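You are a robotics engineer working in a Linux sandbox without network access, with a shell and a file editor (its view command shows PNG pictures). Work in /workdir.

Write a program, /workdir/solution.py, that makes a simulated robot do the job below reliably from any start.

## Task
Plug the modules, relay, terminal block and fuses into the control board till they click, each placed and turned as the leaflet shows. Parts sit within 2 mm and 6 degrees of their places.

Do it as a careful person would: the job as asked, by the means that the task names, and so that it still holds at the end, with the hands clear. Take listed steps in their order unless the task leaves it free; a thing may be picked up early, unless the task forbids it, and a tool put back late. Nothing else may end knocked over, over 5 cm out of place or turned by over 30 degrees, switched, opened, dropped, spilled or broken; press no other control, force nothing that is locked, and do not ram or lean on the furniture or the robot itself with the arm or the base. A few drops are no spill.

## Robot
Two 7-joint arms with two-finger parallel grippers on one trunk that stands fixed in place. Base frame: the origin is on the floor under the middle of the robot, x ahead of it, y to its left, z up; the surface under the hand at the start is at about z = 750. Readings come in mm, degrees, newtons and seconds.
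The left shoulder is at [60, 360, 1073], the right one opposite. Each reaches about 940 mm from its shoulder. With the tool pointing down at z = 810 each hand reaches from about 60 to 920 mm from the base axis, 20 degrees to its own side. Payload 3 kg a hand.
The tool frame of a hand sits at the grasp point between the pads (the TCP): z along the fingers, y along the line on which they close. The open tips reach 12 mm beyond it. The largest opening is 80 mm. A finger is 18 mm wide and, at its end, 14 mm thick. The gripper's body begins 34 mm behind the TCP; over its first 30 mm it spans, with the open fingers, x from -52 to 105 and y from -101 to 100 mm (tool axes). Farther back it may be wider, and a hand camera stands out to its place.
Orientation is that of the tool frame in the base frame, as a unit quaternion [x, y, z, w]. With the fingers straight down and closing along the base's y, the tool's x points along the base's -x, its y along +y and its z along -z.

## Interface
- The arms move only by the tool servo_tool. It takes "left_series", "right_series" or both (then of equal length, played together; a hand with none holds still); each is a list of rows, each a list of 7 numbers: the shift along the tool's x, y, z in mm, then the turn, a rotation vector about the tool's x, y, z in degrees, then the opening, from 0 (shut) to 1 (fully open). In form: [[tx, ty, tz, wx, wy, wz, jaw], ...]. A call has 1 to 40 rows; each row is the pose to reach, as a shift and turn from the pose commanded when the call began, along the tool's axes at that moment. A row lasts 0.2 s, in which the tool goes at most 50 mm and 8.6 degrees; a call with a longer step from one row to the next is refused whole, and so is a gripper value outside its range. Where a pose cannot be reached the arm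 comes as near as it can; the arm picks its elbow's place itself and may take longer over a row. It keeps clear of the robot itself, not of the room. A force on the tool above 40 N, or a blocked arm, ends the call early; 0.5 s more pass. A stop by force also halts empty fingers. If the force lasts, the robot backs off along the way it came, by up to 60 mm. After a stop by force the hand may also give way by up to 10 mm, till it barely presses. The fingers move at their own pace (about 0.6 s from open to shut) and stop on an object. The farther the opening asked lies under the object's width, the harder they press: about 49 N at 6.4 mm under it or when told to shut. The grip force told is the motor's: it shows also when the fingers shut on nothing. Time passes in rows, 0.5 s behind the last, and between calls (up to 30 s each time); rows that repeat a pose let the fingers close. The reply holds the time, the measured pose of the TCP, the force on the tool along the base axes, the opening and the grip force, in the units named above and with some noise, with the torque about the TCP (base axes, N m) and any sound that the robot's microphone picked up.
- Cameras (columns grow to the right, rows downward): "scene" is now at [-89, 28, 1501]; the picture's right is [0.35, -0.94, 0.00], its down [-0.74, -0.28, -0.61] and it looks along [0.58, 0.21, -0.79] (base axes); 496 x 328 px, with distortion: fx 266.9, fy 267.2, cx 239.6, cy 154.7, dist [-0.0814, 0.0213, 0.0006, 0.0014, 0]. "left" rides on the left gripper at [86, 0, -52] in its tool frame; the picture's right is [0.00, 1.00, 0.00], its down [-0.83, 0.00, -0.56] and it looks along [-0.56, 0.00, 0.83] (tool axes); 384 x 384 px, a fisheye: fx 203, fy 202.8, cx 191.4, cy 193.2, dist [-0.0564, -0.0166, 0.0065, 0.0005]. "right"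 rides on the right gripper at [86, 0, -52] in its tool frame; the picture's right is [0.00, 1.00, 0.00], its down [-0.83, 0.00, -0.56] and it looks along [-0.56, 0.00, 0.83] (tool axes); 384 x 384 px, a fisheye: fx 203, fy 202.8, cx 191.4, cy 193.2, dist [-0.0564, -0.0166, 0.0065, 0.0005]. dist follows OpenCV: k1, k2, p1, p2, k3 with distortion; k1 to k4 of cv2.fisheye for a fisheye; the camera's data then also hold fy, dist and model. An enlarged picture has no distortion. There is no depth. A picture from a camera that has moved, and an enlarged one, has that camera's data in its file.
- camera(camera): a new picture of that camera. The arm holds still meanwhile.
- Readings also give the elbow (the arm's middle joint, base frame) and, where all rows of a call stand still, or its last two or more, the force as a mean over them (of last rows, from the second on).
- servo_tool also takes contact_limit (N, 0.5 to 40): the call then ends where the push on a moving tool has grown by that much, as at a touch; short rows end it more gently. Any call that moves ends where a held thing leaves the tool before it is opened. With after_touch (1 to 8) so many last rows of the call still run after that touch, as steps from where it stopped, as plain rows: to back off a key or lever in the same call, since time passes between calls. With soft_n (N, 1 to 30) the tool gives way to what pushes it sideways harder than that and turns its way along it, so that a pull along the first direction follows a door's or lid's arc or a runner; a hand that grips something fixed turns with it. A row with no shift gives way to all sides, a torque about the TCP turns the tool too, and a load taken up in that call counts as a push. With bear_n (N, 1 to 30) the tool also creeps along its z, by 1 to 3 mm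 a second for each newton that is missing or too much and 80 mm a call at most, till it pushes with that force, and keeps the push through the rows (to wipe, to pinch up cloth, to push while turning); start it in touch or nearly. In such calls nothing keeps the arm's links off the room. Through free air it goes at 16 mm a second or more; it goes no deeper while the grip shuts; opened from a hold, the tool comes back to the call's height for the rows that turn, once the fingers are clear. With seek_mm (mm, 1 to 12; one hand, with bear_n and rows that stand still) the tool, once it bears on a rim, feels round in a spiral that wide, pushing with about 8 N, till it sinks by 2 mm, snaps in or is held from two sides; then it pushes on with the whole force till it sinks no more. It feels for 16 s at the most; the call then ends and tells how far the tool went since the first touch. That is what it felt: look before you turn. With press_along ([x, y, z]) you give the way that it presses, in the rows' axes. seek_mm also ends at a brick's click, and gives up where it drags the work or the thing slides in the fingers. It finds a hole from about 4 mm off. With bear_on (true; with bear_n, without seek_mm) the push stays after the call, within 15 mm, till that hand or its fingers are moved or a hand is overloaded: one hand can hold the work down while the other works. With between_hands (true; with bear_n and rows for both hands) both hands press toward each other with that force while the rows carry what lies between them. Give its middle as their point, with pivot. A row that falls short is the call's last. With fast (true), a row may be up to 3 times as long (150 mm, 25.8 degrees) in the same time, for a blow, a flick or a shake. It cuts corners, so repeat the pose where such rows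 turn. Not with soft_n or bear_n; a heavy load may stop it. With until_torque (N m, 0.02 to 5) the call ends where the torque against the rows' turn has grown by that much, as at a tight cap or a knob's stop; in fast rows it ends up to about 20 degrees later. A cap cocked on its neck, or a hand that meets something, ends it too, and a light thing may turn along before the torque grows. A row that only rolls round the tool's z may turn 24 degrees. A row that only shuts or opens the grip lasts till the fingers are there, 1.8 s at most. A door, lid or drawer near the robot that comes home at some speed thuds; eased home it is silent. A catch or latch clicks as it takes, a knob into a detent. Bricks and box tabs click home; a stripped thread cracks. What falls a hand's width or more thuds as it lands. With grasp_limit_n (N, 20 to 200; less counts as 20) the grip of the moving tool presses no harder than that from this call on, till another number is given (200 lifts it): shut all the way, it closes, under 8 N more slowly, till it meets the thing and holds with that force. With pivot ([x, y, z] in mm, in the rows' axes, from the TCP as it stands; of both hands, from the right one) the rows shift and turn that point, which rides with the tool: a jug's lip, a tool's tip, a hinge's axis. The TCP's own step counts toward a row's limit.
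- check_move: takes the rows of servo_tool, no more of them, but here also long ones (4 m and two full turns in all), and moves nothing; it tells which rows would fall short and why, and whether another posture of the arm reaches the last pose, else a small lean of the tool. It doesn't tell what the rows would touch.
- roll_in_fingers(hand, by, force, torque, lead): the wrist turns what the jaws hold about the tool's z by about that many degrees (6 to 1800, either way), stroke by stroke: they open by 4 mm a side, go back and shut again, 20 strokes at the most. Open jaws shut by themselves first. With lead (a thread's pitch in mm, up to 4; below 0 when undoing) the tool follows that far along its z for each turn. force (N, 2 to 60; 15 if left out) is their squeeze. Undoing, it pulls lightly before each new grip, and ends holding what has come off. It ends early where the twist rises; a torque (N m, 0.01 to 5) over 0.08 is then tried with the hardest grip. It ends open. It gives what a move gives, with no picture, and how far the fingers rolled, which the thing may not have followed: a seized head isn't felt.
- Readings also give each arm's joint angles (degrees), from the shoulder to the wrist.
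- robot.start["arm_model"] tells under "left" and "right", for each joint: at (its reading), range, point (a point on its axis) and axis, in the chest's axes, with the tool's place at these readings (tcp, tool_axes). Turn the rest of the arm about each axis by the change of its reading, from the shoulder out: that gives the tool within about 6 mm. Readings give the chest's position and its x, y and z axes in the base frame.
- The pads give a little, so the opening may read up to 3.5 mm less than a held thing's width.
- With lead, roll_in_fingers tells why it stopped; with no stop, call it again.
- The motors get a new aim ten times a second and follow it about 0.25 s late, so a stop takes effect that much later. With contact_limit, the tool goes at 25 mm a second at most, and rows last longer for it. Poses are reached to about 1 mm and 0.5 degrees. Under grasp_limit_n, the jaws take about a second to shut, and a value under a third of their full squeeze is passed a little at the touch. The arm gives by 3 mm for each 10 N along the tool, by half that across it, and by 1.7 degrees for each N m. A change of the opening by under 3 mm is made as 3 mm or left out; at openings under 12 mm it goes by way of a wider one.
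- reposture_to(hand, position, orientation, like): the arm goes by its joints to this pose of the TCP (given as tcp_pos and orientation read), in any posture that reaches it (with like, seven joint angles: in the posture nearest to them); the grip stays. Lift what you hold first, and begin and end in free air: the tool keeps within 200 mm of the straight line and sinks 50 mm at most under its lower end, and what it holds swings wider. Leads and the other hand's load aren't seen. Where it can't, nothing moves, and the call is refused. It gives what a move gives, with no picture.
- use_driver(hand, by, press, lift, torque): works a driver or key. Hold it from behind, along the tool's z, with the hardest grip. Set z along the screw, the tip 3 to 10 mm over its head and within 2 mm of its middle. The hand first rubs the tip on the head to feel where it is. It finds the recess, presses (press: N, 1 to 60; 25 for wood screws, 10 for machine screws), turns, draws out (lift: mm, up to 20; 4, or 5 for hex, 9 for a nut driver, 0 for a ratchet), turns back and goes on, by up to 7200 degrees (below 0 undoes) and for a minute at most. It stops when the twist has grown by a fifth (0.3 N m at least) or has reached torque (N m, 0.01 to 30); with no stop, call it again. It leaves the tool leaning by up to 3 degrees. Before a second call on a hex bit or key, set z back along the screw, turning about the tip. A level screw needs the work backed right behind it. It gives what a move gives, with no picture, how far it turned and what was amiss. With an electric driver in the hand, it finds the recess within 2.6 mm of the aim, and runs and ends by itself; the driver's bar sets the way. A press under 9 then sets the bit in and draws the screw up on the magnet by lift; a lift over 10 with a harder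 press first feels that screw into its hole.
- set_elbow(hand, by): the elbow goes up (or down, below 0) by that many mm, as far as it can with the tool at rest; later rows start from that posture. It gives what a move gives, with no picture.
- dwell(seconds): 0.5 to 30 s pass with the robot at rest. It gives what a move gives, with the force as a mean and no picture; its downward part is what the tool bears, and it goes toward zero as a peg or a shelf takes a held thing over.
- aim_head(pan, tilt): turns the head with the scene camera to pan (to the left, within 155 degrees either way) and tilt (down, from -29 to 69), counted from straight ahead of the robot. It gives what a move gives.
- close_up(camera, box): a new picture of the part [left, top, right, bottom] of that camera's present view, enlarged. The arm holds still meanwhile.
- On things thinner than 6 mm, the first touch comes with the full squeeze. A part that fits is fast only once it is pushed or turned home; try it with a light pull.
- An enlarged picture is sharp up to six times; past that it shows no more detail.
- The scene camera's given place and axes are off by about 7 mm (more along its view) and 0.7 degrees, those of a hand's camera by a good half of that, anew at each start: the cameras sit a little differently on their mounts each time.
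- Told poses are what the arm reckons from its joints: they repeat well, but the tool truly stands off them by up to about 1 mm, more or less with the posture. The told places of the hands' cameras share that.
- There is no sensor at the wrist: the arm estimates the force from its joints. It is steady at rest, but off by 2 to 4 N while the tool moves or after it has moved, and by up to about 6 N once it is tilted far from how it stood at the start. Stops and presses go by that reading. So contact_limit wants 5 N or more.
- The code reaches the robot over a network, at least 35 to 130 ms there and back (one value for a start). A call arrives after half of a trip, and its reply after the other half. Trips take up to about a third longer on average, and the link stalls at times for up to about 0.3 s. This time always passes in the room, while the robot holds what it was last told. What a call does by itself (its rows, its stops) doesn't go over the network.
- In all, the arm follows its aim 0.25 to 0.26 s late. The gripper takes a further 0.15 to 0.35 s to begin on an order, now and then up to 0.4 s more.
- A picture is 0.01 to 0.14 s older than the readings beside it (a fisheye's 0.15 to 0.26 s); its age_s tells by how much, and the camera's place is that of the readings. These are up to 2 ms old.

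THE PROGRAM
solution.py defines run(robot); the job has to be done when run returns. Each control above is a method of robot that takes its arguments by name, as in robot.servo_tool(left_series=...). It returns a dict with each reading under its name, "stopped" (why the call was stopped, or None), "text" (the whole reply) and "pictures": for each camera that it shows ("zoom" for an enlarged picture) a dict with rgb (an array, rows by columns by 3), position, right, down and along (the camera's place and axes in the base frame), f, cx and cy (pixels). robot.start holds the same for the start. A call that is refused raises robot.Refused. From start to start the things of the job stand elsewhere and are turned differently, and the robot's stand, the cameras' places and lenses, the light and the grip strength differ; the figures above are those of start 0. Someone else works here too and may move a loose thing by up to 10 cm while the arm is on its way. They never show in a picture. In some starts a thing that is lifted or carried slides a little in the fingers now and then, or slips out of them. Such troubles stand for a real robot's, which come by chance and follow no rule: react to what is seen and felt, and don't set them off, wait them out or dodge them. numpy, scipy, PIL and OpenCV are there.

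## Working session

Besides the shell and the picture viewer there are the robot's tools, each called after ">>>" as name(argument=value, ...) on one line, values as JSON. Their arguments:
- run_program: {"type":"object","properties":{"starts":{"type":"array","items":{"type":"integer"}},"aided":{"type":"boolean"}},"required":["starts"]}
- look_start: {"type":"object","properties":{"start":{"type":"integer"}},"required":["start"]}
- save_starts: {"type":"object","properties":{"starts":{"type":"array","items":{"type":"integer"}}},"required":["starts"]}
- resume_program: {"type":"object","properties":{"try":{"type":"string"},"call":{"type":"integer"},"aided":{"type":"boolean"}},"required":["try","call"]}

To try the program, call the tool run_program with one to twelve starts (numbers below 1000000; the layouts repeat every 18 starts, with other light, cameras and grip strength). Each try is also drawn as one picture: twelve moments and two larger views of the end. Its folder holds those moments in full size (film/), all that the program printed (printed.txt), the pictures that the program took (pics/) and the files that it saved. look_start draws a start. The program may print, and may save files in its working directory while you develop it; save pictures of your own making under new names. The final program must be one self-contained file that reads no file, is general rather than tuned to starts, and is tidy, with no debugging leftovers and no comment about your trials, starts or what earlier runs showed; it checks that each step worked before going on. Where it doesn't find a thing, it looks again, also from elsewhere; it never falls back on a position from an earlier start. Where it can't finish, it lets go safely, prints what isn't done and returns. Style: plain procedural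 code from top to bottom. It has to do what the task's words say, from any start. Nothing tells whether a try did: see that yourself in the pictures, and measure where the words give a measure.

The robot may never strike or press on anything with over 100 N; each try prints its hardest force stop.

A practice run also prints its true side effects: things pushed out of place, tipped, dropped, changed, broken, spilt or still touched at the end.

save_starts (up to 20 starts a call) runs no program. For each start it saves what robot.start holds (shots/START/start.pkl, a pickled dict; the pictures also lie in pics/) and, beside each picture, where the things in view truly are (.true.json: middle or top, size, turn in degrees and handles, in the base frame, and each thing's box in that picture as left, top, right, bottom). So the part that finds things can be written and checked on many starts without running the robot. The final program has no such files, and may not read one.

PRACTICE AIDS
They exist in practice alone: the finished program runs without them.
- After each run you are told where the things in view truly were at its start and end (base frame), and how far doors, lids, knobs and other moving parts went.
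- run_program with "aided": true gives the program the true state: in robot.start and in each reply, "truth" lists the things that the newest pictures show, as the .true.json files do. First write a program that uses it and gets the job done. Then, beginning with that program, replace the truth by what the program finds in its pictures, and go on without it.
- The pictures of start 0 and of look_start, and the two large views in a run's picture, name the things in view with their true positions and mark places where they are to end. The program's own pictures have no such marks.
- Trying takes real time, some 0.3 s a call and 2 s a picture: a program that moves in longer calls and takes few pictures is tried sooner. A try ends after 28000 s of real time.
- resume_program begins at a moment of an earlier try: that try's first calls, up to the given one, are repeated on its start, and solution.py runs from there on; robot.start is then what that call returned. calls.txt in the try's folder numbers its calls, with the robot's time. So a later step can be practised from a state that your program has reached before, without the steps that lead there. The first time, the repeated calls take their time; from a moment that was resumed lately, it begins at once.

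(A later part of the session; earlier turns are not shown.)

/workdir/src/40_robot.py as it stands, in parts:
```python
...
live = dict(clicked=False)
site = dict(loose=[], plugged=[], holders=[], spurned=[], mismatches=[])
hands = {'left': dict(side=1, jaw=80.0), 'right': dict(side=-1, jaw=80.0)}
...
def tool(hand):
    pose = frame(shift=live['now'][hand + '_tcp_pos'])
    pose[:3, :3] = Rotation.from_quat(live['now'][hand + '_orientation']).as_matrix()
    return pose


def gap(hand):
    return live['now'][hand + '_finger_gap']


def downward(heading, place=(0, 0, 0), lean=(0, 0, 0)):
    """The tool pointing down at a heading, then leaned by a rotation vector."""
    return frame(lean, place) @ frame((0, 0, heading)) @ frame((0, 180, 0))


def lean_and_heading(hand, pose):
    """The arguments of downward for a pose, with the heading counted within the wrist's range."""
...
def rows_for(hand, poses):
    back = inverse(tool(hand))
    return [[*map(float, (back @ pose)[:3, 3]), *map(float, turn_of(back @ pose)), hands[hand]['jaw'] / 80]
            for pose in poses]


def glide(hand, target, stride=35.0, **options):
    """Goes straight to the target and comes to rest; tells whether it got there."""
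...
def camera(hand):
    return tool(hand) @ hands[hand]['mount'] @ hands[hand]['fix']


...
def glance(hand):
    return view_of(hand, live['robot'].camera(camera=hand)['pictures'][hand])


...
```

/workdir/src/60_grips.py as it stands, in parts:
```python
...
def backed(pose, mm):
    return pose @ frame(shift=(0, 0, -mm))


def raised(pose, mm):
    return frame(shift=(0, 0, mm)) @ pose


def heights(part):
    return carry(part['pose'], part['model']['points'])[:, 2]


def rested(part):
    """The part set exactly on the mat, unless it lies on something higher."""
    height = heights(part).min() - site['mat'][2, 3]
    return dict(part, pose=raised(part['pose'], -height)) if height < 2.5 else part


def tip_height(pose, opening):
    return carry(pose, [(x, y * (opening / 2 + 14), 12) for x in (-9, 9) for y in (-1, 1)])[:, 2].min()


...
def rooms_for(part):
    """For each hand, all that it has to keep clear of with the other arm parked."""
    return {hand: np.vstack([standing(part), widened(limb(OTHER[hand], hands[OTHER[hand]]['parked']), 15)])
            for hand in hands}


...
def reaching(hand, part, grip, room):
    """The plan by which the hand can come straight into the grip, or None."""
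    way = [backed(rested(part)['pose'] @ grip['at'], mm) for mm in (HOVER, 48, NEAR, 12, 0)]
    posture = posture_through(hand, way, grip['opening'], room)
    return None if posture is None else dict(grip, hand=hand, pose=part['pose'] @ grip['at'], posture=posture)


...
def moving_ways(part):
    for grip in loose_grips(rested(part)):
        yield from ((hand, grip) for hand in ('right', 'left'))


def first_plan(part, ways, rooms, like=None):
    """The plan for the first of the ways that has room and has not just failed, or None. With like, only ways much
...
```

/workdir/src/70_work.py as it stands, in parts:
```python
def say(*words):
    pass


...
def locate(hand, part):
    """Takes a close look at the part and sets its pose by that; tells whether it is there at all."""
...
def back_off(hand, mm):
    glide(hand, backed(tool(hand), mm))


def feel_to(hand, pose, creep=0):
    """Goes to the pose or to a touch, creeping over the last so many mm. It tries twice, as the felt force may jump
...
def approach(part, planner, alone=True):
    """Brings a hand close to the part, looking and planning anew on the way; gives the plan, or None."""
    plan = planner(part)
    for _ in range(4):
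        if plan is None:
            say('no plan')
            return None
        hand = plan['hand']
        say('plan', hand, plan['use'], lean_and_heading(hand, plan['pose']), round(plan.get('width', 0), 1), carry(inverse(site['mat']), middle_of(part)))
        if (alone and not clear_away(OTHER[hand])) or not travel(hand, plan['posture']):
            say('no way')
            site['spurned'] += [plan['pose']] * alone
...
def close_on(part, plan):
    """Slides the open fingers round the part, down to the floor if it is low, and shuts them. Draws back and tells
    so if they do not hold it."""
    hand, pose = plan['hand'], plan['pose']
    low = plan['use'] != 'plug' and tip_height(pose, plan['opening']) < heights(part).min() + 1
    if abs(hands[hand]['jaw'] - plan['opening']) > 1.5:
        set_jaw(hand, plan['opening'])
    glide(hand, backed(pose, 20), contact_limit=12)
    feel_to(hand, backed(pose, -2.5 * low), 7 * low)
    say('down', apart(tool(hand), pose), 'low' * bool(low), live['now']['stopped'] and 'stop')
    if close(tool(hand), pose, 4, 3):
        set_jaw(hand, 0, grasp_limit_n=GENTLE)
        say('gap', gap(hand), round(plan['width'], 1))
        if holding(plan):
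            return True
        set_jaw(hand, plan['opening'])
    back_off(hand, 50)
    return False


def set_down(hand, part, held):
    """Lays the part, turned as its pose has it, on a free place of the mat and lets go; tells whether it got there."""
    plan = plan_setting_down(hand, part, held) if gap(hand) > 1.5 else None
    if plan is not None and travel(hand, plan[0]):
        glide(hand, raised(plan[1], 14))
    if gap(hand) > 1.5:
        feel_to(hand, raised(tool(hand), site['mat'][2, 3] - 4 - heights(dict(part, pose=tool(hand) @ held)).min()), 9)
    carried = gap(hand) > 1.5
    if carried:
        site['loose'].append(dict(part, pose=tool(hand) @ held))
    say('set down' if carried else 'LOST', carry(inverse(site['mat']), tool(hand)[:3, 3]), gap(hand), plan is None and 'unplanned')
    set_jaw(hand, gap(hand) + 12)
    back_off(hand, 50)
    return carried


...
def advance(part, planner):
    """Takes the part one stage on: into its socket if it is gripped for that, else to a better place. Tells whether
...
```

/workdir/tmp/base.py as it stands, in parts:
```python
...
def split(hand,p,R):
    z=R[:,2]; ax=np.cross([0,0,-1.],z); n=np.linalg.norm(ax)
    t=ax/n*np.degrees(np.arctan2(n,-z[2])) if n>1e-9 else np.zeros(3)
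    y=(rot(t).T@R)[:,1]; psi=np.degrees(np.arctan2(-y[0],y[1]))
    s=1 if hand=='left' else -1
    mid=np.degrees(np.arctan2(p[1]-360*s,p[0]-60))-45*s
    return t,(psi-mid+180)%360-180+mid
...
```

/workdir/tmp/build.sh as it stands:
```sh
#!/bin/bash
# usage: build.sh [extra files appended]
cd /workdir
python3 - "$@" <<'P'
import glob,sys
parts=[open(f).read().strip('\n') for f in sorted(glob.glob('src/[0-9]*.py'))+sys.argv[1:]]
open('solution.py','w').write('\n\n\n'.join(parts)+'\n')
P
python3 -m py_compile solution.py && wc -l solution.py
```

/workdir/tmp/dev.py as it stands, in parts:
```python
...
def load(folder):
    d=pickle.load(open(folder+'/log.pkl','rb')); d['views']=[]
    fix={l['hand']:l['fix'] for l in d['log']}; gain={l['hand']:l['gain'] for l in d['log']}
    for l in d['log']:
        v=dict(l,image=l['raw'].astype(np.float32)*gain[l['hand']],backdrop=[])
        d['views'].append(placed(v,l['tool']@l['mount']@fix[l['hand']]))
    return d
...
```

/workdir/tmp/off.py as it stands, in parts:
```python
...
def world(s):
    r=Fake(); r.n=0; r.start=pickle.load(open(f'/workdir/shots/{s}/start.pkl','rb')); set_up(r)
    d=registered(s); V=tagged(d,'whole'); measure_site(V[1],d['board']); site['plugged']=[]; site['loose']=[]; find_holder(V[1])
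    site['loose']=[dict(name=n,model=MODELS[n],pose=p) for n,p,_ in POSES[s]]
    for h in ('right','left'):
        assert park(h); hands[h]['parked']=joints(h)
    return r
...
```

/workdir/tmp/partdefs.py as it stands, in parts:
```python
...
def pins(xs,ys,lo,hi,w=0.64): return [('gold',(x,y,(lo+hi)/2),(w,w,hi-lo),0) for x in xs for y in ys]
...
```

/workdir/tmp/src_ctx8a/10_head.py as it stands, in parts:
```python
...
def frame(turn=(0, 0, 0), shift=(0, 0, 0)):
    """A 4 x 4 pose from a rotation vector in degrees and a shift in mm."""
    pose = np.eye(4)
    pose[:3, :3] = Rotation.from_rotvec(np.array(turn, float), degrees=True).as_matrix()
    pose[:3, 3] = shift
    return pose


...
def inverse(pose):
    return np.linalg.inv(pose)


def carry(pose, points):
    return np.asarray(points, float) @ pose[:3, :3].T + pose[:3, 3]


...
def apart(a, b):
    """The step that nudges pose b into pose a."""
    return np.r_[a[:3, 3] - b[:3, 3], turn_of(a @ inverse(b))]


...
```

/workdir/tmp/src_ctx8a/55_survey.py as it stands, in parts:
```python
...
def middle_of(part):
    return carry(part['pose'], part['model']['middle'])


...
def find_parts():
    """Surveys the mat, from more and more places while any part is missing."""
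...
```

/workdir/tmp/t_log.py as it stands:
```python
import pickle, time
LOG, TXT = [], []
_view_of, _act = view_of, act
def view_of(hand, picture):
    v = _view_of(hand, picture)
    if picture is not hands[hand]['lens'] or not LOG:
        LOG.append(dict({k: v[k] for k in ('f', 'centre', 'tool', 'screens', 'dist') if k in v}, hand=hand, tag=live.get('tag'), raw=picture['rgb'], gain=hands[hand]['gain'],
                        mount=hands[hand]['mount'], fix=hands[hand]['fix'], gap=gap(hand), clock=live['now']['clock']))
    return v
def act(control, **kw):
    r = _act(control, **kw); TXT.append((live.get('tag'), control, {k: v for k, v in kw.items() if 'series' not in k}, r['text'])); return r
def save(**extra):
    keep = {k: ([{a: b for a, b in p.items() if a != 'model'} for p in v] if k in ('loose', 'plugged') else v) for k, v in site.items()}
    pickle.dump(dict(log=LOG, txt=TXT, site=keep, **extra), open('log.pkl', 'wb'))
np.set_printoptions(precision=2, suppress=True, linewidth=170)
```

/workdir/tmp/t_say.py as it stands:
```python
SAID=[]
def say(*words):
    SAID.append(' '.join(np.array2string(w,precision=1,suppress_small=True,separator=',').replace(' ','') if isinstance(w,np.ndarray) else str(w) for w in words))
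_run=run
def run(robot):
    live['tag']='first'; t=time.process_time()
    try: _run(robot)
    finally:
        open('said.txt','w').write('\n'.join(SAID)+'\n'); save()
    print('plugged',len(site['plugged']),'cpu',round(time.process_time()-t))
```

View /workdir/tmp/a.png

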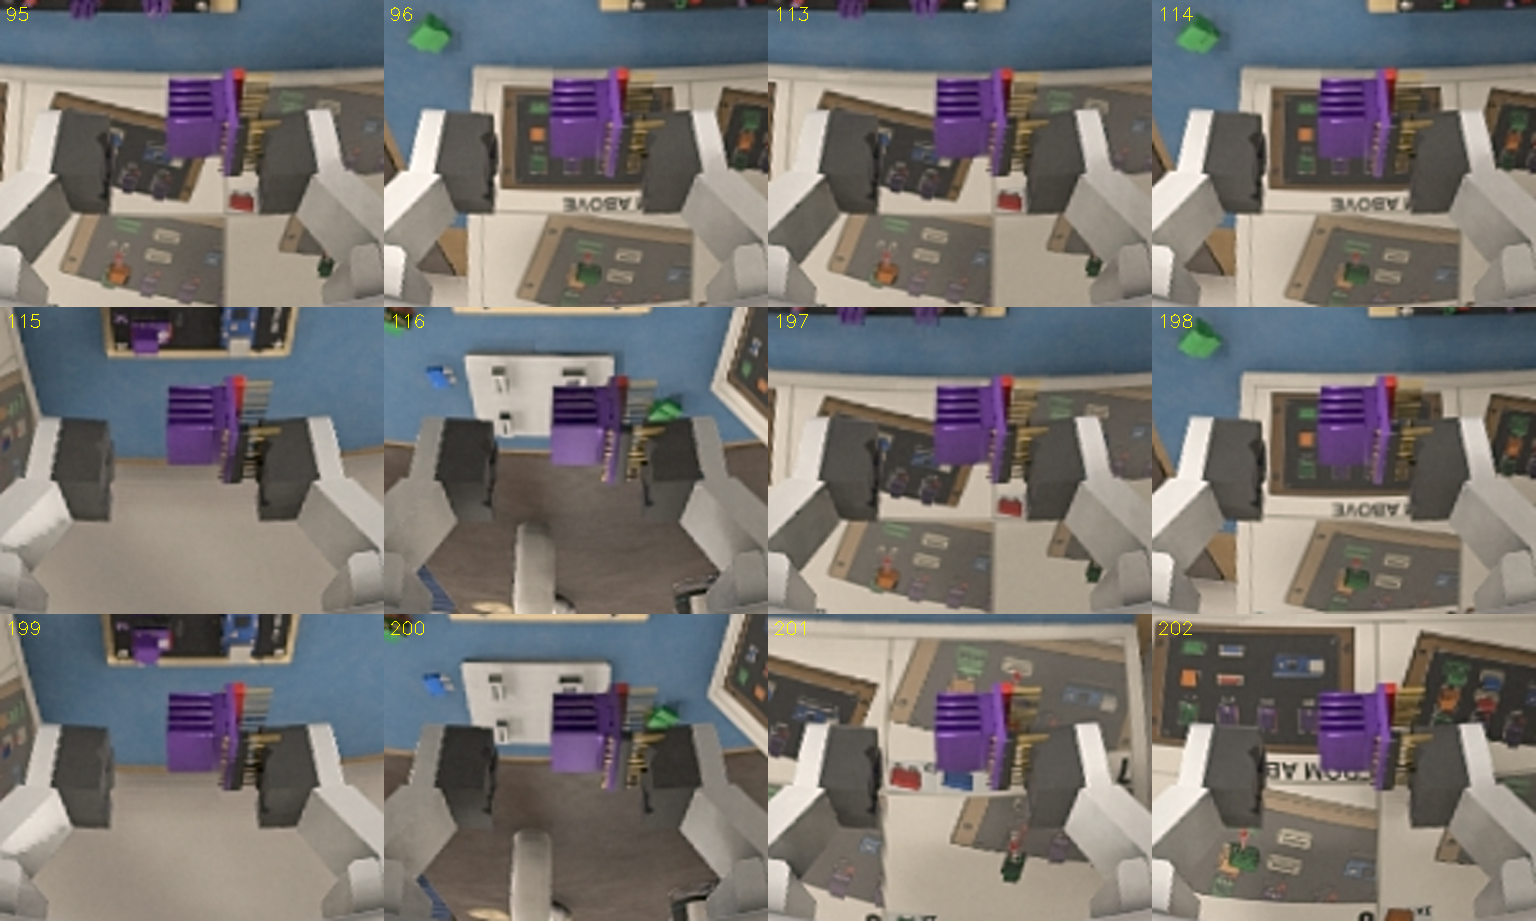

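```bash
cd /workdir && cp -r src tmp/src_ctx9a
python3 - <<'E'
p='/workdir/src/70_work.py'; s=open(p).read()
s=s.replace('''def set_down(hand, part, held):
    """Lays the part, turned as its pose has it, on a free place of the mat and lets go; tells whether it got there."""''','''def wipe_off(hand, low):
    """Rubs the open fingers on the mat in that pose, to strip off a part that hangs on a pad by its pins."""
    feel_to(hand, backed(low, -3), 9)
    strokes = [low @ frame(shift=(0, y, 0)) for y in (0, 0, 0, 4, 8, 4, 0, -4, -8, -4, 0, 0)]
    act('servo_tool', **{hand + '_series': rows_for(hand, strokes)}, bear_n=15)
    say('wiped', apart(tool(hand), low), live['now']['stopped'])
    back_off(hand, 50)


def set_down(hand, part, held):
    """Lays the part, turned as its pose has it, on a free place of the mat and lets go; tells whether it lies there."""''')
s=s.replace('''    carried = gap(hand) > 1.5
    if carried:
        site['loose'].append(dict(part, pose=tool(hand) @ held))
''','''    carried, low = gap(hand) > 1.5, tool(hand)
    part = dict(part, pose=low @ held)
''')
s=s.replace('''    back_off(hand, 50)
    return carried

''','''    back_off(hand, 50)
    if carried and locate(hand, part):
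        site['loose'].append(part)
        return True
    if carried:
        wipe_off(hand, low)
    return False

''')
open(p,'w').write(s)
E
cat > tmp/t_stuck.py <<'E'
def assemble():
    find_parts()
    part=min((p for p in site['loose'] if p['name']=='purple driver'),key=lambda p:carry(inverse(site['mat']),middle_of(p))[0]-carry(inverse(site['mat']),middle_of(p))[1])
    def ways(part):
        for hand,grip in moving_ways(part):
            if hand=='left' and abs(grip['at'][2,1])>0.93 and 3.5<tip_height(part['pose']@grip['at'],30)-heights(part).min()<7.5: yield hand,grip
    for k in range(5):
        live['tag']='try %d'%k
        say('=====',k,round(live['now']['clock']))
        planner=lambda part,like=None: first_plan(part,ways(rested(part)),rooms_for(part),like)
        others=[middle_of(p) for p in site['loose'] if p is not part]
        ok=advance(part,planner); say('known',ok)
        if not ok: glance('left'); find_parts()
        c=[p for p in site['loose'] if p['name']=='purple driver' and min(np.linalg.norm(middle_of(p)-o) for o in others)>8]
        if not c: break
        part=c[0]
E
tmp/build.sh tmp/t_log.py tmp/t_say.py tmp/t_stuck.py
```

```text
1904 solution.py
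```

>>> run_program(starts=[25,7])

```text
start 25: the program ran to its end; ended at 218 s after 225 calls; force stops 0; side effects: none; picture: runs/028_start25/film.png
truly, at the start (base frame, mm): purple driver module middle [461.0, 420.0, 759.0], turned 6.0 degrees; purple driver module middle [657.0, 451.0, 759.0], turned -85.0 degrees; purple driver module middle [620.0, 395.0, 759.0], turned 92.0 degrees; green driver module middle [495.0, 173.0, 759.0], turned -111.0 degrees; processor module middle [505.0, 237.0, 760.0], turned -106.0 degrees; red blade fuse middle [688.0, 229.0, 754.0], turned -65.0 degrees; blue blade fuse middle [515.0, 111.0, 754.0], turned -77.0 degrees; orange relay middle [420.0, 308.0, 760.0], turned -161.0 degrees; terminal block middle [682.0, 77.0, 758.0], turned -42.0 degrees; glue bottle cap middle [570.0, -170.0, 901.0], turned -90.0 degrees; parts holder middle [587.0, 90.0, 759.0], turned -90.0 degrees; glue bottle middle [570.0, -170.0, 821.0], turned -90.0 degrees
truly, at the end (base frame, mm): purple driver module middle [461.0, 420.0, 759.0], turned 6.0 degrees; purple driver module middle [657.0, 451.0, 759.0], turned -85.0 degrees; purple driver module middle [620.0, 395.0, 759.0], turned 92.0 degrees; green driver module middle [495.0, 173.0, 759.0], turned -111.0 degrees; processor module middle [505.0, 237.0, 760.0], turned -106.0 degrees; red blade fuse middle [688.0, 229.0, 754.0], turned -65.0 degrees; blue blade fuse middle [515.0, 111.0, 754.0], turned -77.0 degrees; orange relay middle [420.0, 308.0, 760.0], turned -161.0 degrees; terminal block middle [682.0, 77.0, 758.0], turned -42.0 degrees; glue bottle cap middle [570.0, -170.0, 901.0], turned -90.0 degrees; glue bottle middle [570.0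, -170.0, 821.0], turned -90.0 degrees
Not plugged in: processor, purple driver, purple driver, purple driver, green driver, relay, terminal block, red fuse, blue fuse
plugged 0 cpu 166

start 7: the program ran to its end; ended at 218 s after 229 calls; force stops 0; side effects: none; picture: runs/028_start7/film.png
truly, at the start (base frame, mm): purple driver module middle [461.0, 420.0, 759.0], turned 6.0 degrees; purple driver module middle [657.0, 451.0, 759.0], turned -85.0 degrees; purple driver module middle [620.0, 395.0, 759.0], turned 92.0 degrees; green driver module middle [495.0, 173.0, 759.0], turned -111.0 degrees; processor module middle [505.0, 237.0, 760.0], turned -106.0 degrees; red blade fuse middle [688.0, 229.0, 754.0], turned -65.0 degrees; blue blade fuse middle [515.0, 111.0, 754.0], turned -77.0 degrees; orange relay middle [420.0, 308.0, 760.0], turned -161.0 degrees; terminal block middle [682.0, 77.0, 758.0], turned -42.0 degrees; glue bottle cap middle [570.0, -170.0, 901.0], turned -90.0 degrees; glue bottle middle [570.0, -170.0, 821.0], turned -90.0 degrees; parts holder middle [587.0, 90.0, 759.0], turned -90.0 degrees; desk lamp middle [951.0, -200.0, 978.0], turned -60.0 degrees
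truly, at the end (base frame, mm): purple driver module middle [461.0, 420.0, 759.0], turned 6.0 degrees; purple driver module middle [657.0, 451.0, 759.0], turned -85.0 degrees; purple driver module middle [620.0, 395.0, 759.0], turned 92.0 degrees; green driver module middle [495.0, 173.0, 759.0], turned -111.0 degrees; processor module middle [505.0, 237.0, 760.0], turned -106.0 degrees; red blade fuse middle [688.0, 229.0, 754.0], turned -65.0 degrees; blue blade fuse middle [515.0, 111.0, 754.0], turned -77.0 degrees; orange relay middle [420.0, 308.0, 760.0], turned -161.0 degrees; terminal block middle [682.0, 77.0, 758.0], turned -42.0 degrees; glue bottle cap middle [570.0, -170.0, 901.0], turned -90.0 degrees; glue bottle middle [570.0, -170.0, 821.0], turned -90.0 degrees
Not plugged in: processor, purple driver, purple driver, purple driver, green driver, relay, terminal block, red fuse, blue fuse
plugged 0 cpu 165
```

```bash
cd /workdir && tail -12 runs/028_start25/said.txt | cut -c1-120; python3 - <<'E'
p='/workdir/tmp/t_stuck.py'; s=open(p).read()
s=s.replace("    def ways(part):","""    other=min((p for p in site['loose'] if p is not part),key=lambda p:np.linalg.norm(middle_of(p)-middle_of(part)))
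    advance(other,plan_move)
    def ways(part):""").replace("range(5)","range(4)")
open(p,'w').write(s)
E
cat > tmp/h6.py <<'E'
exec(open('/workdir/tmp/off.py').read())
world(7)
P=[p for p in site['loose'] if p['name']=='purple driver']; P.sort(key=lambda p:-middle_of(p)[0]); part=P[0]; site['loose']=[p for p in site['loose'] if p is not P[1]]
rooms=rooms_for(part); n=0
for hand,grip in moving_ways(part):
    if hand=='left' and reaching(hand,part,grip,rooms[hand]):
        T=rested(part)['pose']@grip['at']
        print(lean_and_heading(hand,T).round(0),grip['at'][:3,1].round(2),round(tip_height(T,30)-heights(rested(part)).min(),1),round(grip['width'],1),round(grip['opening']-grip['width'])); n+=1
        if n>14: break
E
tmp/build.sh tmp/t_log.py tmp/t_say.py tmp/t_stuck.py; python3 tmp/h6.py
```

```text
===== 2 90
no plan
known False
survey 2 ['pr', 'te', 're', 'pu', 'pu', 'pu', 'gr', 'bl', 're']
===== 3 124
no plan
known False
survey 2 ['pr', 'te', 're', 'pu', 'pu', 'pu', 'gr', 'bl', 're']
===== 4 156
no plan
known False
survey 2 ['pr', 'te', 're', 'pu', 'pu', 'pu', 'gr', 'bl', 're']
1906 solution.py
[  6. -14.   0. 115.] [-0.2   0.91  0.37] 1.7 26.2 10
[  6. -14.   0. 115.] [-0.2   0.91  0.37] 1.7 26.2 5
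[  9. -12.   0. 125.] [-0.17  0.84  0.52] 1.8 28.0 10
[  9. -12.   0. 125.] [-0.17  0.84  0.52] 1.8 28.0 5
[  9. -12.   0. 125.] [-0.17  0.84  0.52] 1.8 28.0 10
[  9. -12.   0. 125.] [-0.17  0.84  0.52] 1.8 28.0 5
[  9. -12.   0. -55.] [ 0.17 -0.84 -0.52] 1.7 27.2 10
[  9. -12.   0. -55.] [ 0.17 -0.84 -0.52] 1.7 27.2 5
[  9. -12.   0. 125.] [-0.17  0.84  0.52] 1.7 27.2 10
[  9. -12.   0. 125.] [-0.17  0.84  0.52] 1.7 27.2 5
[  21.  -21.    0. -135.] [ 0.13 -0.64  0.76] 0.5 25.5 10
[  21.  -21.    0. -135.] [ 0.13 -0.64  0.76] 0.5 25.5 5
[  21.  -21.    0. -135.] [ 0.13 -0.64  0.76] 0.5 25.1 10
[  21.  -21.    0. -135.] [ 0.13 -0.64  0.76] 0.5 25.1 5
[  21.  -21.    0. -135.] [ 0.13 -0.64  0.76] 0.5 26.7 10
```

```bash
cd /workdir && sed -i "s/abs(grip\['at'\]\[2,1\])>0.93 and .*: yield/abs(grip['at'][2,1])>0.9 and (part['pose']@grip['at'])[2,1]*grip['at'][2,1]<-0.2: yield/" tmp/t_stuck.py && sed -i "s/if hand=='left' and reaching/if hand=='left' and abs(grip['at'][2,1])>0.9 and (part['pose']@grip['at'])[2,1]*grip['at'][2,1]<-0.2 and reaching/; s/n>14/n>3/" tmp/h6.py && tmp/build.sh tmp/t_log.py tmp/t_say.py tmp/t_stuck.py; python3 tmp/h6.py
```

```text
1906 solution.py
[18. -9.  0. 14.] [ 0.1   0.17 -0.98] 0.6 24.0 5
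[19. -6.  0. 24.] [ 0.1   0.33 -0.94] 0.7 25.4 5
[19. -6.  0. 24.] [ 0.1   0.33 -0.94] 0.7 25.4 5
```

>>> run_program(starts=[25,7])

```text
start 25: the program ran to its end; ended at 289 s after 393 calls; force stops 0; side effects: mb driver y is still touched; picture: runs/029_start25/film.png
truly, at the start (base frame, mm): purple driver module middle [461.0, 420.0, 759.0], turned 6.0 degrees; purple driver module middle [657.0, 451.0, 759.0], turned -85.0 degrees; purple driver module middle [620.0, 395.0, 759.0], turned 92.0 degrees; green driver module middle [495.0, 173.0, 759.0], turned -111.0 degrees; processor module middle [505.0, 237.0, 760.0], turned -106.0 degrees; red blade fuse middle [688.0, 229.0, 754.0], turned -65.0 degrees; blue blade fuse middle [515.0, 111.0, 754.0], turned -77.0 degrees; orange relay middle [420.0, 308.0, 760.0], turned -161.0 degrees; terminal block middle [682.0, 77.0, 758.0], turned -42.0 degrees; glue bottle cap middle [570.0, -170.0, 901.0], turned -90.0 degrees; parts holder middle [587.0, 90.0, 759.0], turned -90.0 degrees; glue bottle middle [570.0, -170.0, 821.0], turned -90.0 degrees
truly, at the end (base frame, mm): purple driver module middle [461.0, 420.0, 759.0], turned 6.0 degrees; purple driver module middle [399.0, 407.0, 1218.0], turned -97.0 degrees; purple driver module middle [454.0, 139.0, 759.0], turned 93.0 degrees; green driver module middle [495.0, 173.0, 759.0], turned -111.0 degrees; processor module middle [505.0, 237.0, 760.0], turned -106.0 degrees; red blade fuse middle [688.0, 229.0, 754.0], turned -65.0 degrees; blue blade fuse middle [515.0, 111.0, 754.0], turned -77.0 degrees; orange relay middle [420.0, 308.0, 760.0], turned -161.0 degrees; terminal block middle [682.0, 77.0,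 758.0], turned -42.0 degrees; glue bottle cap middle [570.0, -170.0, 901.0], turned -90.0 degrees; glue bottle middle [570.0, -170.0, 821.0], turned -90.0 degrees
Not plugged in: processor, purple driver, purple driver, purple driver, green driver, relay, terminal block, red fuse, blue fuse
plugged 0 cpu 251

start 7: the program ran to its end; ended at 220 s after 152 calls; force stops 0; side effects: none; picture: runs/029_start7/film.png
truly, at the start (base frame, mm): purple driver module middle [461.0, 420.0, 759.0], turned 6.0 degrees; purple driver module middle [657.0, 451.0, 759.0], turned -85.0 degrees; purple driver module middle [620.0, 395.0, 759.0], turned 92.0 degrees; green driver module middle [495.0, 173.0, 759.0], turned -111.0 degrees; processor module middle [505.0, 237.0, 760.0], turned -106.0 degrees; red blade fuse middle [688.0, 229.0, 754.0], turned -65.0 degrees; blue blade fuse middle [515.0, 111.0, 754.0], turned -77.0 degrees; orange relay middle [420.0, 308.0, 760.0], turned -161.0 degrees; terminal block middle [682.0, 77.0, 758.0], turned -42.0 degrees; glue bottle cap middle [570.0, -170.0, 901.0], turned -90.0 degrees; glue bottle middle [570.0, -170.0, 821.0], turned -90.0 degrees; parts holder middle [587.0, 90.0, 759.0], turned -90.0 degrees; desk lamp middle [951.0, -200.0, 978.0], turned -60.0 degrees
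truly, at the end (base frame, mm): purple driver module middle [461.0, 420.0, 759.0], turned 6.0 degrees; purple driver module middle [453.0, 199.0, 759.0], turned -85.0 degrees; purple driver module middle [452.0, 141.0, 759.0], turned 92.0 degrees; green driver module middle [495.0, 173.0, 759.0], turned -111.0 degrees; processor module middle [505.0, 237.0, 760.0], turned -106.0 degrees; red blade fuse middle [688.0, 229.0, 754.0], turned -65.0 degrees; blue blade fuse middle [515.0, 111.0, 754.0], turned -77.0 degrees; orange relay middle [420.0, 308.0, 760.0], turned -161.0 degrees; terminal block middle [682.0, 77.0, 758.0], turned -42.0 degrees; glue bottle cap middle [570.0, -170.0, 901.0], turned -90.0 degrees; glue bottle middle [570.0, -170.0, 821.0], turned -90.0 degrees
Not plugged in: processor, purple driver, purple driver, purple driver, green driver, relay, terminal block, red fuse, blue fuse
plugged 0 cpu 63
```

```bash
cd /workdir && grep -A12 '===== 0' runs/029_start25/said.txt | cut -c1-130; grep -E 'gap|set down|known' runs/029_start7/said.txt | cut -c1-100; python3 - <<'E'
import pickle,re
d=pickle.load(open('runs/029_start25/log.pkl','rb')); T=d['txt']
k=[i for i,u in enumerate(T) if 'bear_n' in u[2]]
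for i in range(k[0]-9,k[0]+2):
    u=T[i]
    g=lambda k:([l.split(': ',1)[1] for l in u[3].split('\n') if l.startswith(k)]+[''])[0].replace(' ','')
    h='left'
    st=([l for l in u[3].split('\n') if l.startswith('stopped')]+[''])[0]
    st=re.sub(r'.*?hand\): ','',st).replace('the force on the tool ','')[:28]
    print(i,u[1][:5],{k[:4]:v for k,v in u[2].items() if k in('contact_limit','bear_n','grasp_limit_n','hand')} or '',g('clock'),g(h+'_tcp'),g(h+'_wrist'),g(h+'_finger'),g(h+'_gripper'),st,g('heard'))
print([(i,v['hand'][0],round(v['clock']),round(v['gap'])) for i,v in enumerate(d['log']) if v['tag']=='try 0'][:6])
E
cat runs/029_start25/calls.txt | sed -n '88,112p' | cut -c1-100
```

```text
===== 0 81
plan left move [14.9,1.5,0.,5.9] 22.3 [-172.4,60.3,6.5]
locate [0.2,-0.9,0.5,0.3,-1.7,-0.3] m2.4 a0.65 low -0.7 tilt 100
locate [-0.1,-0.4,0.1,-0.2,1.4,0.2] m2.4 a0.68 low -0.4 tilt 100
down [-0.1,0.1,0.8,-0.3,-0.1,0.1] low None
gap 20.9 22.3
set down [83.2,-144.2,19.5] 20.2 False
locate [0.,-0.1,-0.,0.1,0.,0.] m-2.0 a0.00 low -0.3 tilt 100
wiped [-0.5,3.1,0.4,-0.5,0.1,0.1] None
known False
survey 2 ['pr', 'te', 're', 'pu', 'pu', 'gr', 'bl', 're']
survey 4 ['pr', 'te', 're', 'pu', 'gr', 'pu', 'bl', 're']
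survey 6 ['pr', 'te', 're', 'pu', 'pu', 'gr', 're', 'bl']
gap 19.9 20.4
set down [136.8,-145.1,12.9] 19.9 False
gap 21.7 22.4
set down [82.6,-144.7,19.2] 21.3 False
known True
gap 21.3 22.4
set down [83.3,-144.6,20.4] 21.3 False
known True
gap 21.3 22.4
set down [82.4,-144.1,20.] 21.3 False
known True
gap 21.3 22.4
set down [84.1,-143.9,20.2] 21.3 False
known True
41 servo  113.7 [453.7,196.6,785.5] [-0.1,0.9,0.5] 20.2 18.3  
42 servo {'cont': 9} 114.8 [454.0,197.0,775.7] [0.2,-0.2,1.0] 20.2 18.7  
43 servo {'cont': 7} 116.4 [454.1,196.9,770.9] [-0.3,0.3,0.3] 20.5 18.4 changed by as much as was as 
44 servo {'cont': 8} 117.8 [454.1,196.7,770.9] [-0.4,0.5,0.0] 20.2 18.1 changed by as much as was as 
45 servo  119.1 [454.1,196.7,771.7] [-0.1,1.2,2.2] 32.2 0.1  
46 servo  120.2 [455.2,183.9,818.8] [0.4,1.1,0.5] 32.2 0.0  
47 servo {'cont': 9} 124.0 [454.9,195.2,776.9] [-1.6,1.4,0.4] 32.2 0.0  
48 servo {'cont': 7} 125.8 [453.8,197.1,771.7] [-1.6,0.8,0.4] 32.2 0.0 changed by as much as was as 
49 servo {'cont': 8} 127.2 [453.7,196.8,771.7] [-2.2,0.8,1.2] 32.2 0.1 changed by as much as was as 
50 servo {'bear': 15} 130.1 [453.6,199.8,771.3] [-6.5,9.3,16.0] 31.1 0.0  
51 servo  131.2 [455.6,184.7,814.6] [0.4,1.6,-0.2] 32.2 0.1  
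[(43, 'l', 88, 32), (44, 'l', 93, 32), (45, 'l', 120, 32), (46, 'l', 131, 32), (47, 'l', 133, 32), (48, 'l', 135, 32)]
88 114.8 s servo_tool
89 116.4 s servo_tool
90 117.8 s servo_tool
91 119.1 s servo_tool
92 120.2 s servo_tool
93 120.3 s close_up
94 124.0 s servo_tool
95 125.8 s servo_tool
96 127.2 s servo_tool
97 130.1 s servo_tool
98 131.2 s servo_tool
99 131.3 s camera
100 133.3 s reposture_to
101 133.3 s camera
102 134.9 s reposture_to
103 134.9 s camera
104 135.2 s close_up
105 135.3 s close_up
106 135.3 s close_up
107 135.4 s close_up
108 135.5 s close_up
109 135.5 s close_up
110 135.7 s close_up
111 135.7 s close_up
112 135.8 s close_up
```

```bash
cd /workdir && cat > tmp/t_res.py <<'E'
def run(robot):
    live.update(robot=robot,now=robot.start); hands['left'].update(shoulder=np.array([60,360,1073.]),jaw=32.2)
    hand='left'; low=backed(tool(hand),-50)
    def st(t): print(t,tool(hand)[:3,3].round(1),live['now']['left_wrist_force'],live['now']['stopped'],live['now'].get('heard'))
    up=downward(lean_and_heading(hand,low)[3],np.r_[low[:2,3],752+12])
    glide(hand,raised(up,35)); robot.camera(camera='left')
    feel_to(hand,backed(up,-3),0); st('touch')
    t=tool(hand)
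    strokes=[t@frame(shift=(0,y,0)) for y in (0,0,0,4,8,4,0,-4,-8,-4,0,0)]
    act('servo_tool',left_series=rows_for(hand,strokes),bear_n=15); st('wiped')
    back_off(hand,50); st('up'); robot.camera(camera='left')
E
tmp/build.sh tmp/t_res.py
```

```text
1870 solution.py
```

>>> resume_program(try="029_start25", call=92)

```text
start 25: the program ran to its end; ended at 129 s after 7 calls; force stops 0; side effects: mb driver y is still touched; picture: runs/030_start25/film.png
truly, at the start (base frame, mm): purple driver module middle [461.0, 420.0, 759.0], turned 6.0 degrees; purple driver module middle [657.0, 451.0, 759.0], turned -85.0 degrees; purple driver module middle [620.0, 395.0, 759.0], turned 92.0 degrees; green driver module middle [495.0, 173.0, 759.0], turned -111.0 degrees; processor module middle [505.0, 237.0, 760.0], turned -106.0 degrees; red blade fuse middle [688.0, 229.0, 754.0], turned -65.0 degrees; blue blade fuse middle [515.0, 111.0, 754.0], turned -77.0 degrees; orange relay middle [420.0, 308.0, 760.0], turned -161.0 degrees; terminal block middle [682.0, 77.0, 758.0], turned -42.0 degrees; glue bottle cap middle [570.0, -170.0, 901.0], turned -90.0 degrees; parts holder middle [587.0, 90.0, 759.0], turned -90.0 degrees; glue bottle middle [570.0, -170.0, 821.0], turned -90.0 degrees
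truly, at the end (base frame, mm): purple driver module middle [461.0, 420.0, 759.0], turned 6.0 degrees; purple driver module middle [452.0, 202.0, 803.0], turned 96.0 degrees; purple driver module middle [454.0, 139.0, 759.0], turned 93.0 degrees; green driver module middle [495.0, 173.0, 759.0], turned -111.0 degrees; processor module middle [505.0, 237.0, 760.0], turned -106.0 degrees; blue blade fuse middle [515.0, 111.0, 754.0], turned -77.0 degrees; orange relay middle [420.0, 308.0, 760.0], turned -161.0 degrees; terminal block middle [682.0, 77.0, 758.0], turned -42.0 degrees; parts holder middle [587.0, 90.0, 759.0], turned -90.0 degrees; glue bottle cap middle [570.0, -170.0, 901.0], turned -90.0 degrees; glue bottle middle [570.0, -170.0, 821.0], turned -90.0 degrees; control board leaflet middle [815.0, 308.0, 885.0], turned -91.0 degrees
touch [453.7 197.3 771.7] [-1.9, 3.6, 3.1] stopped in row 1 (left hand): the force on the tool changed by as much as was asked; the commanded pose now lies on the row's line, as far along as the tool got None
wiped [455.4 196.1 770.3] [-1.7, 4.7, 13.4] None None
up [454.  196.5 815.3] [-0.3, -0.4, -1.2] None None
```

```bash
cd /workdir && cat > tmp/t_res.py <<'E'
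def run(robot):
    live.update(robot=robot,now=robot.start); hands['left'].update(shoulder=np.array([60,360,1073.]),jaw=32.2)
    hand='left'; low=backed(tool(hand),-50)
    def st(t): print(t,tool(hand)[:3,3].round(1),live['now']['left_wrist_force'],(live['now']['stopped'] or '')[:50],live['now'].get('heard'))
    up=downward(lean_and_heading(hand,low)[3],np.r_[low[:2,3],752+12])
    seq=(0,0,0,.5,1,.5,0,-.5,-1,-.5,0,0)
    for name,step,n in (('rock',(0,0,0,14,0,0),15),('roll',(0,0,0,0,0,16),15),('x',(10,0,0,0,0,0),15),('y',(0,10,0,0,0,0),28)):
        glide(hand,raised(up,25))
        feel_to(hand,backed(up,-3),0); st('touch')
        t=tool(hand); step=np.array(step,float)
        act('servo_tool',left_series=rows_for(hand,[t@frame(k*step[3:],k*step[:3]) for k in seq]),bear_n=n); st(name)
        glide(hand,raised(up,35)); robot.camera(camera='left')
E
tmp/build.sh tmp/t_res.py
```

```text
1871 solution.py
```

>>> resume_program(try="029_start25", call=92)

```text
start 25: the program ran to its end; ended at 150 s after 24 calls; force stops 1, the hardest at 40 N; side effects: none; picture: runs/031_start25/film.png
truly, at the start (base frame, mm): purple driver module middle [461.0, 420.0, 759.0], turned 6.0 degrees; purple driver module middle [657.0, 451.0, 759.0], turned -85.0 degrees; purple driver module middle [620.0, 395.0, 759.0], turned 92.0 degrees; green driver module middle [495.0, 173.0, 759.0], turned -111.0 degrees; processor module middle [505.0, 237.0, 760.0], turned -106.0 degrees; red blade fuse middle [688.0, 229.0, 754.0], turned -65.0 degrees; blue blade fuse middle [515.0, 111.0, 754.0], turned -77.0 degrees; orange relay middle [420.0, 308.0, 760.0], turned -161.0 degrees; terminal block middle [682.0, 77.0, 758.0], turned -42.0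 degrees; glue bottle cap middle [570.0, -170.0, 901.0], turned -90.0 degrees; parts holder middle [587.0, 90.0, 759.0], turned -90.0 degrees; glue bottle middle [570.0, -170.0, 821.0], turned -90.0 degrees
truly, at the end (base frame, mm): purple driver module middle [461.0, 420.0, 759.0], turned 6.0 degrees; purple driver module middle [453.0, 199.0, 759.0], turned -84.0 degrees; purple driver module middle [454.0, 139.0, 759.0], turned 93.0 degrees; green driver module middle [495.0, 173.0, 759.0], turned -111.0 degrees; processor module middle [505.0, 237.0, 760.0], turned -106.0 degrees; blue blade fuse middle [515.0, 111.0, 754.0], turned -77.0 degrees; orange relay middle [420.0, 308.0, 760.0], turned -161.0 degrees; terminal block middle [682.0, 77.0, 758.0], turned -42.0 degrees; parts holder middle [587.0, 90.0, 759.0], turned -90.0 degrees; glue bottle cap middle [570.0, -170.0, 901.0], turned -90.0 degrees; glue bottle middle [570.0, -170.0, 821.0], turned -90.0 degrees; control board leaflet middle [815.0, 308.0, 885.0], turned -91.0 degrees
touch [453.8 197.4 771.6] [-1.3, 3.9, 3.0] stopped in row 1 (left hand): the force on the too None
rock [454.9 199.3 771. ] [-2.9, 6.9, 16.6]  None
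touch [453.8 198.  771.6] [-0.3, 2.0, 1.3] stopped in row 1 (left hand): the force on the too None
roll [454.7 196.4 770.9] [-1.0, 4.4, 15.0]  None
touch [454.  197.5 771.5] [0.3, 0.4, 0.4] stopped in row 1 (left hand): the force on the too None
x [458.9 196.8 770.5] [8.6, 5.5, 11.3]  None
touch [454.1 197.8 771.4] [1.3, 3.2, 2.2] stopped in row 1 (left hand): the force on the too None
y [452.9 204.6 764.4] [2.0, 1.2, 1.9] stopped in row 6 (left hand): the force on the too None
```

```bash
cd /workdir && ls runs/027_start27/film | head -3; cat runs/027_start27/printed.txt | cut -c1-300 | head; python3 - <<'E'
import glob,re
for f in sorted(glob.glob('runs/027*/said.txt')):
    L=open(f).read().split('\n'); name=''; out=[]
    for i,l in enumerate(L):
        if l.startswith('====='): name=l[6:9]
        if l.startswith('seek') and 'True' in l and L[i+1].startswith('locate'):
            z=eval(l.split()[1])[2]; v=eval(L[i+1].split()[1]); F=eval(L[i-1].split()[1])[2] if L[i-1].startswith('press') else -1
            out.append('%s %.0fN%s %.1f/%.1f(%.0f)'%(name,F,'S'*('stop' in L[i-1]),z,v[2],(v[3]**2+v[4]**2)**.5))
    print(f.split('/')[1][4:],' '.join(out))
E
```

```text
00_0s.png
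01_69s.png
02_93s.png
All parts are plugged in.
plugged 9 cpu 154
start23 pro 16N 0.5/0.7(0) pur 13N 0.5/0.5(1) pur 22N 0.4/0.3(1) pur 16N -0.3/0.0(0) gre 22N 0.0/0.3(1) rel 21N 2.1/-0.3(1) ter 19N 0.2/0.4(1) red 22N 0.7/-0.3(3) blu 19N 0.8/-0.6(7)
start24 pro 14N 1.2/1.1(1) pur 11N 0.6/0.4(1) pur 13N 1.3/0.9(1) pur 10N 0.9/0.9(1) gre 13N 0.6/1.1(0) rel 20N -0.1/-0.3(0) ter 16N 0.5/0.3(0) red 23N -0.3/-0.8(2) blu 19N -0.8/-3.1(2)
start25 pro 14N 0.8/1.0(1) pur 21N 0.2/0.1(0) pur 19N -0.5/0.6(1)
start26 pro 12N 0.0/0.7(1) pur 17N 0.8/0.6(0) pur 10N 0.0/0.3(0) pur 12N 0.4/-0.1(1) gre 10N 0.6/0.7(3) rel 22N 0.6/-0.3(1) ter 10N 0.8/0.6(1) red 14N 0.4/0.0(0) blu 23N 1.2/-0.4(5)
start27 pro 0NS 0.1/2.4(3) pur 21N 0.3/1.0(1) pur 15N -0.8/0.0(0) pur 22N -0.1/-0.1(0) gre 23N 0.4/0.5(1) rel 26N -0.5/-0.7(2) ter 26N 0.5/0.6(1) red 21N -0.2/0.0(1) blu 16N -0.2/-0.2(5)
start30 pro 1NS 0.1/1.2(1) pur 11N -0.1/0.5(2) pur 18N -0.5/0.1(0) pur 12N -0.4/0.2(0) gre 23N -0.4/0.8(1) rel 22N -0.5/-0.2(2) ter 23N 0.5/0.5(0) red 24N -0.9/-0.9(1) blu 23N -1.0/-2.7(3)
start34 pro 19N 0.3/1.1(1) pur 11N 1.2/1.3(0) pur 24N -0.4/-0.0(0) pur 18N -0.8/0.0(1) gre 14N -0.3/0.1(1) rel -2NS -0.8/-0.5(2) ter 19N 0.4/0.4(0) red 13N 0.2/-0.3(4) blu 12N 0.3/-0.8(3)
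start35 pro 14N 1.6/3.1(2) pur 16N 0.1/0.9(1) pur 11N 0.5/1.1(1) pur 11N -0.1/0.3(1) gre 13N 0.5/0.8(0) rel 17N 0.1/-0.3(2) ter 12N -0.2/0.3(0) red 10N -0.2/-0.4(2) blu 23N 1.3/-0.5(2)
```

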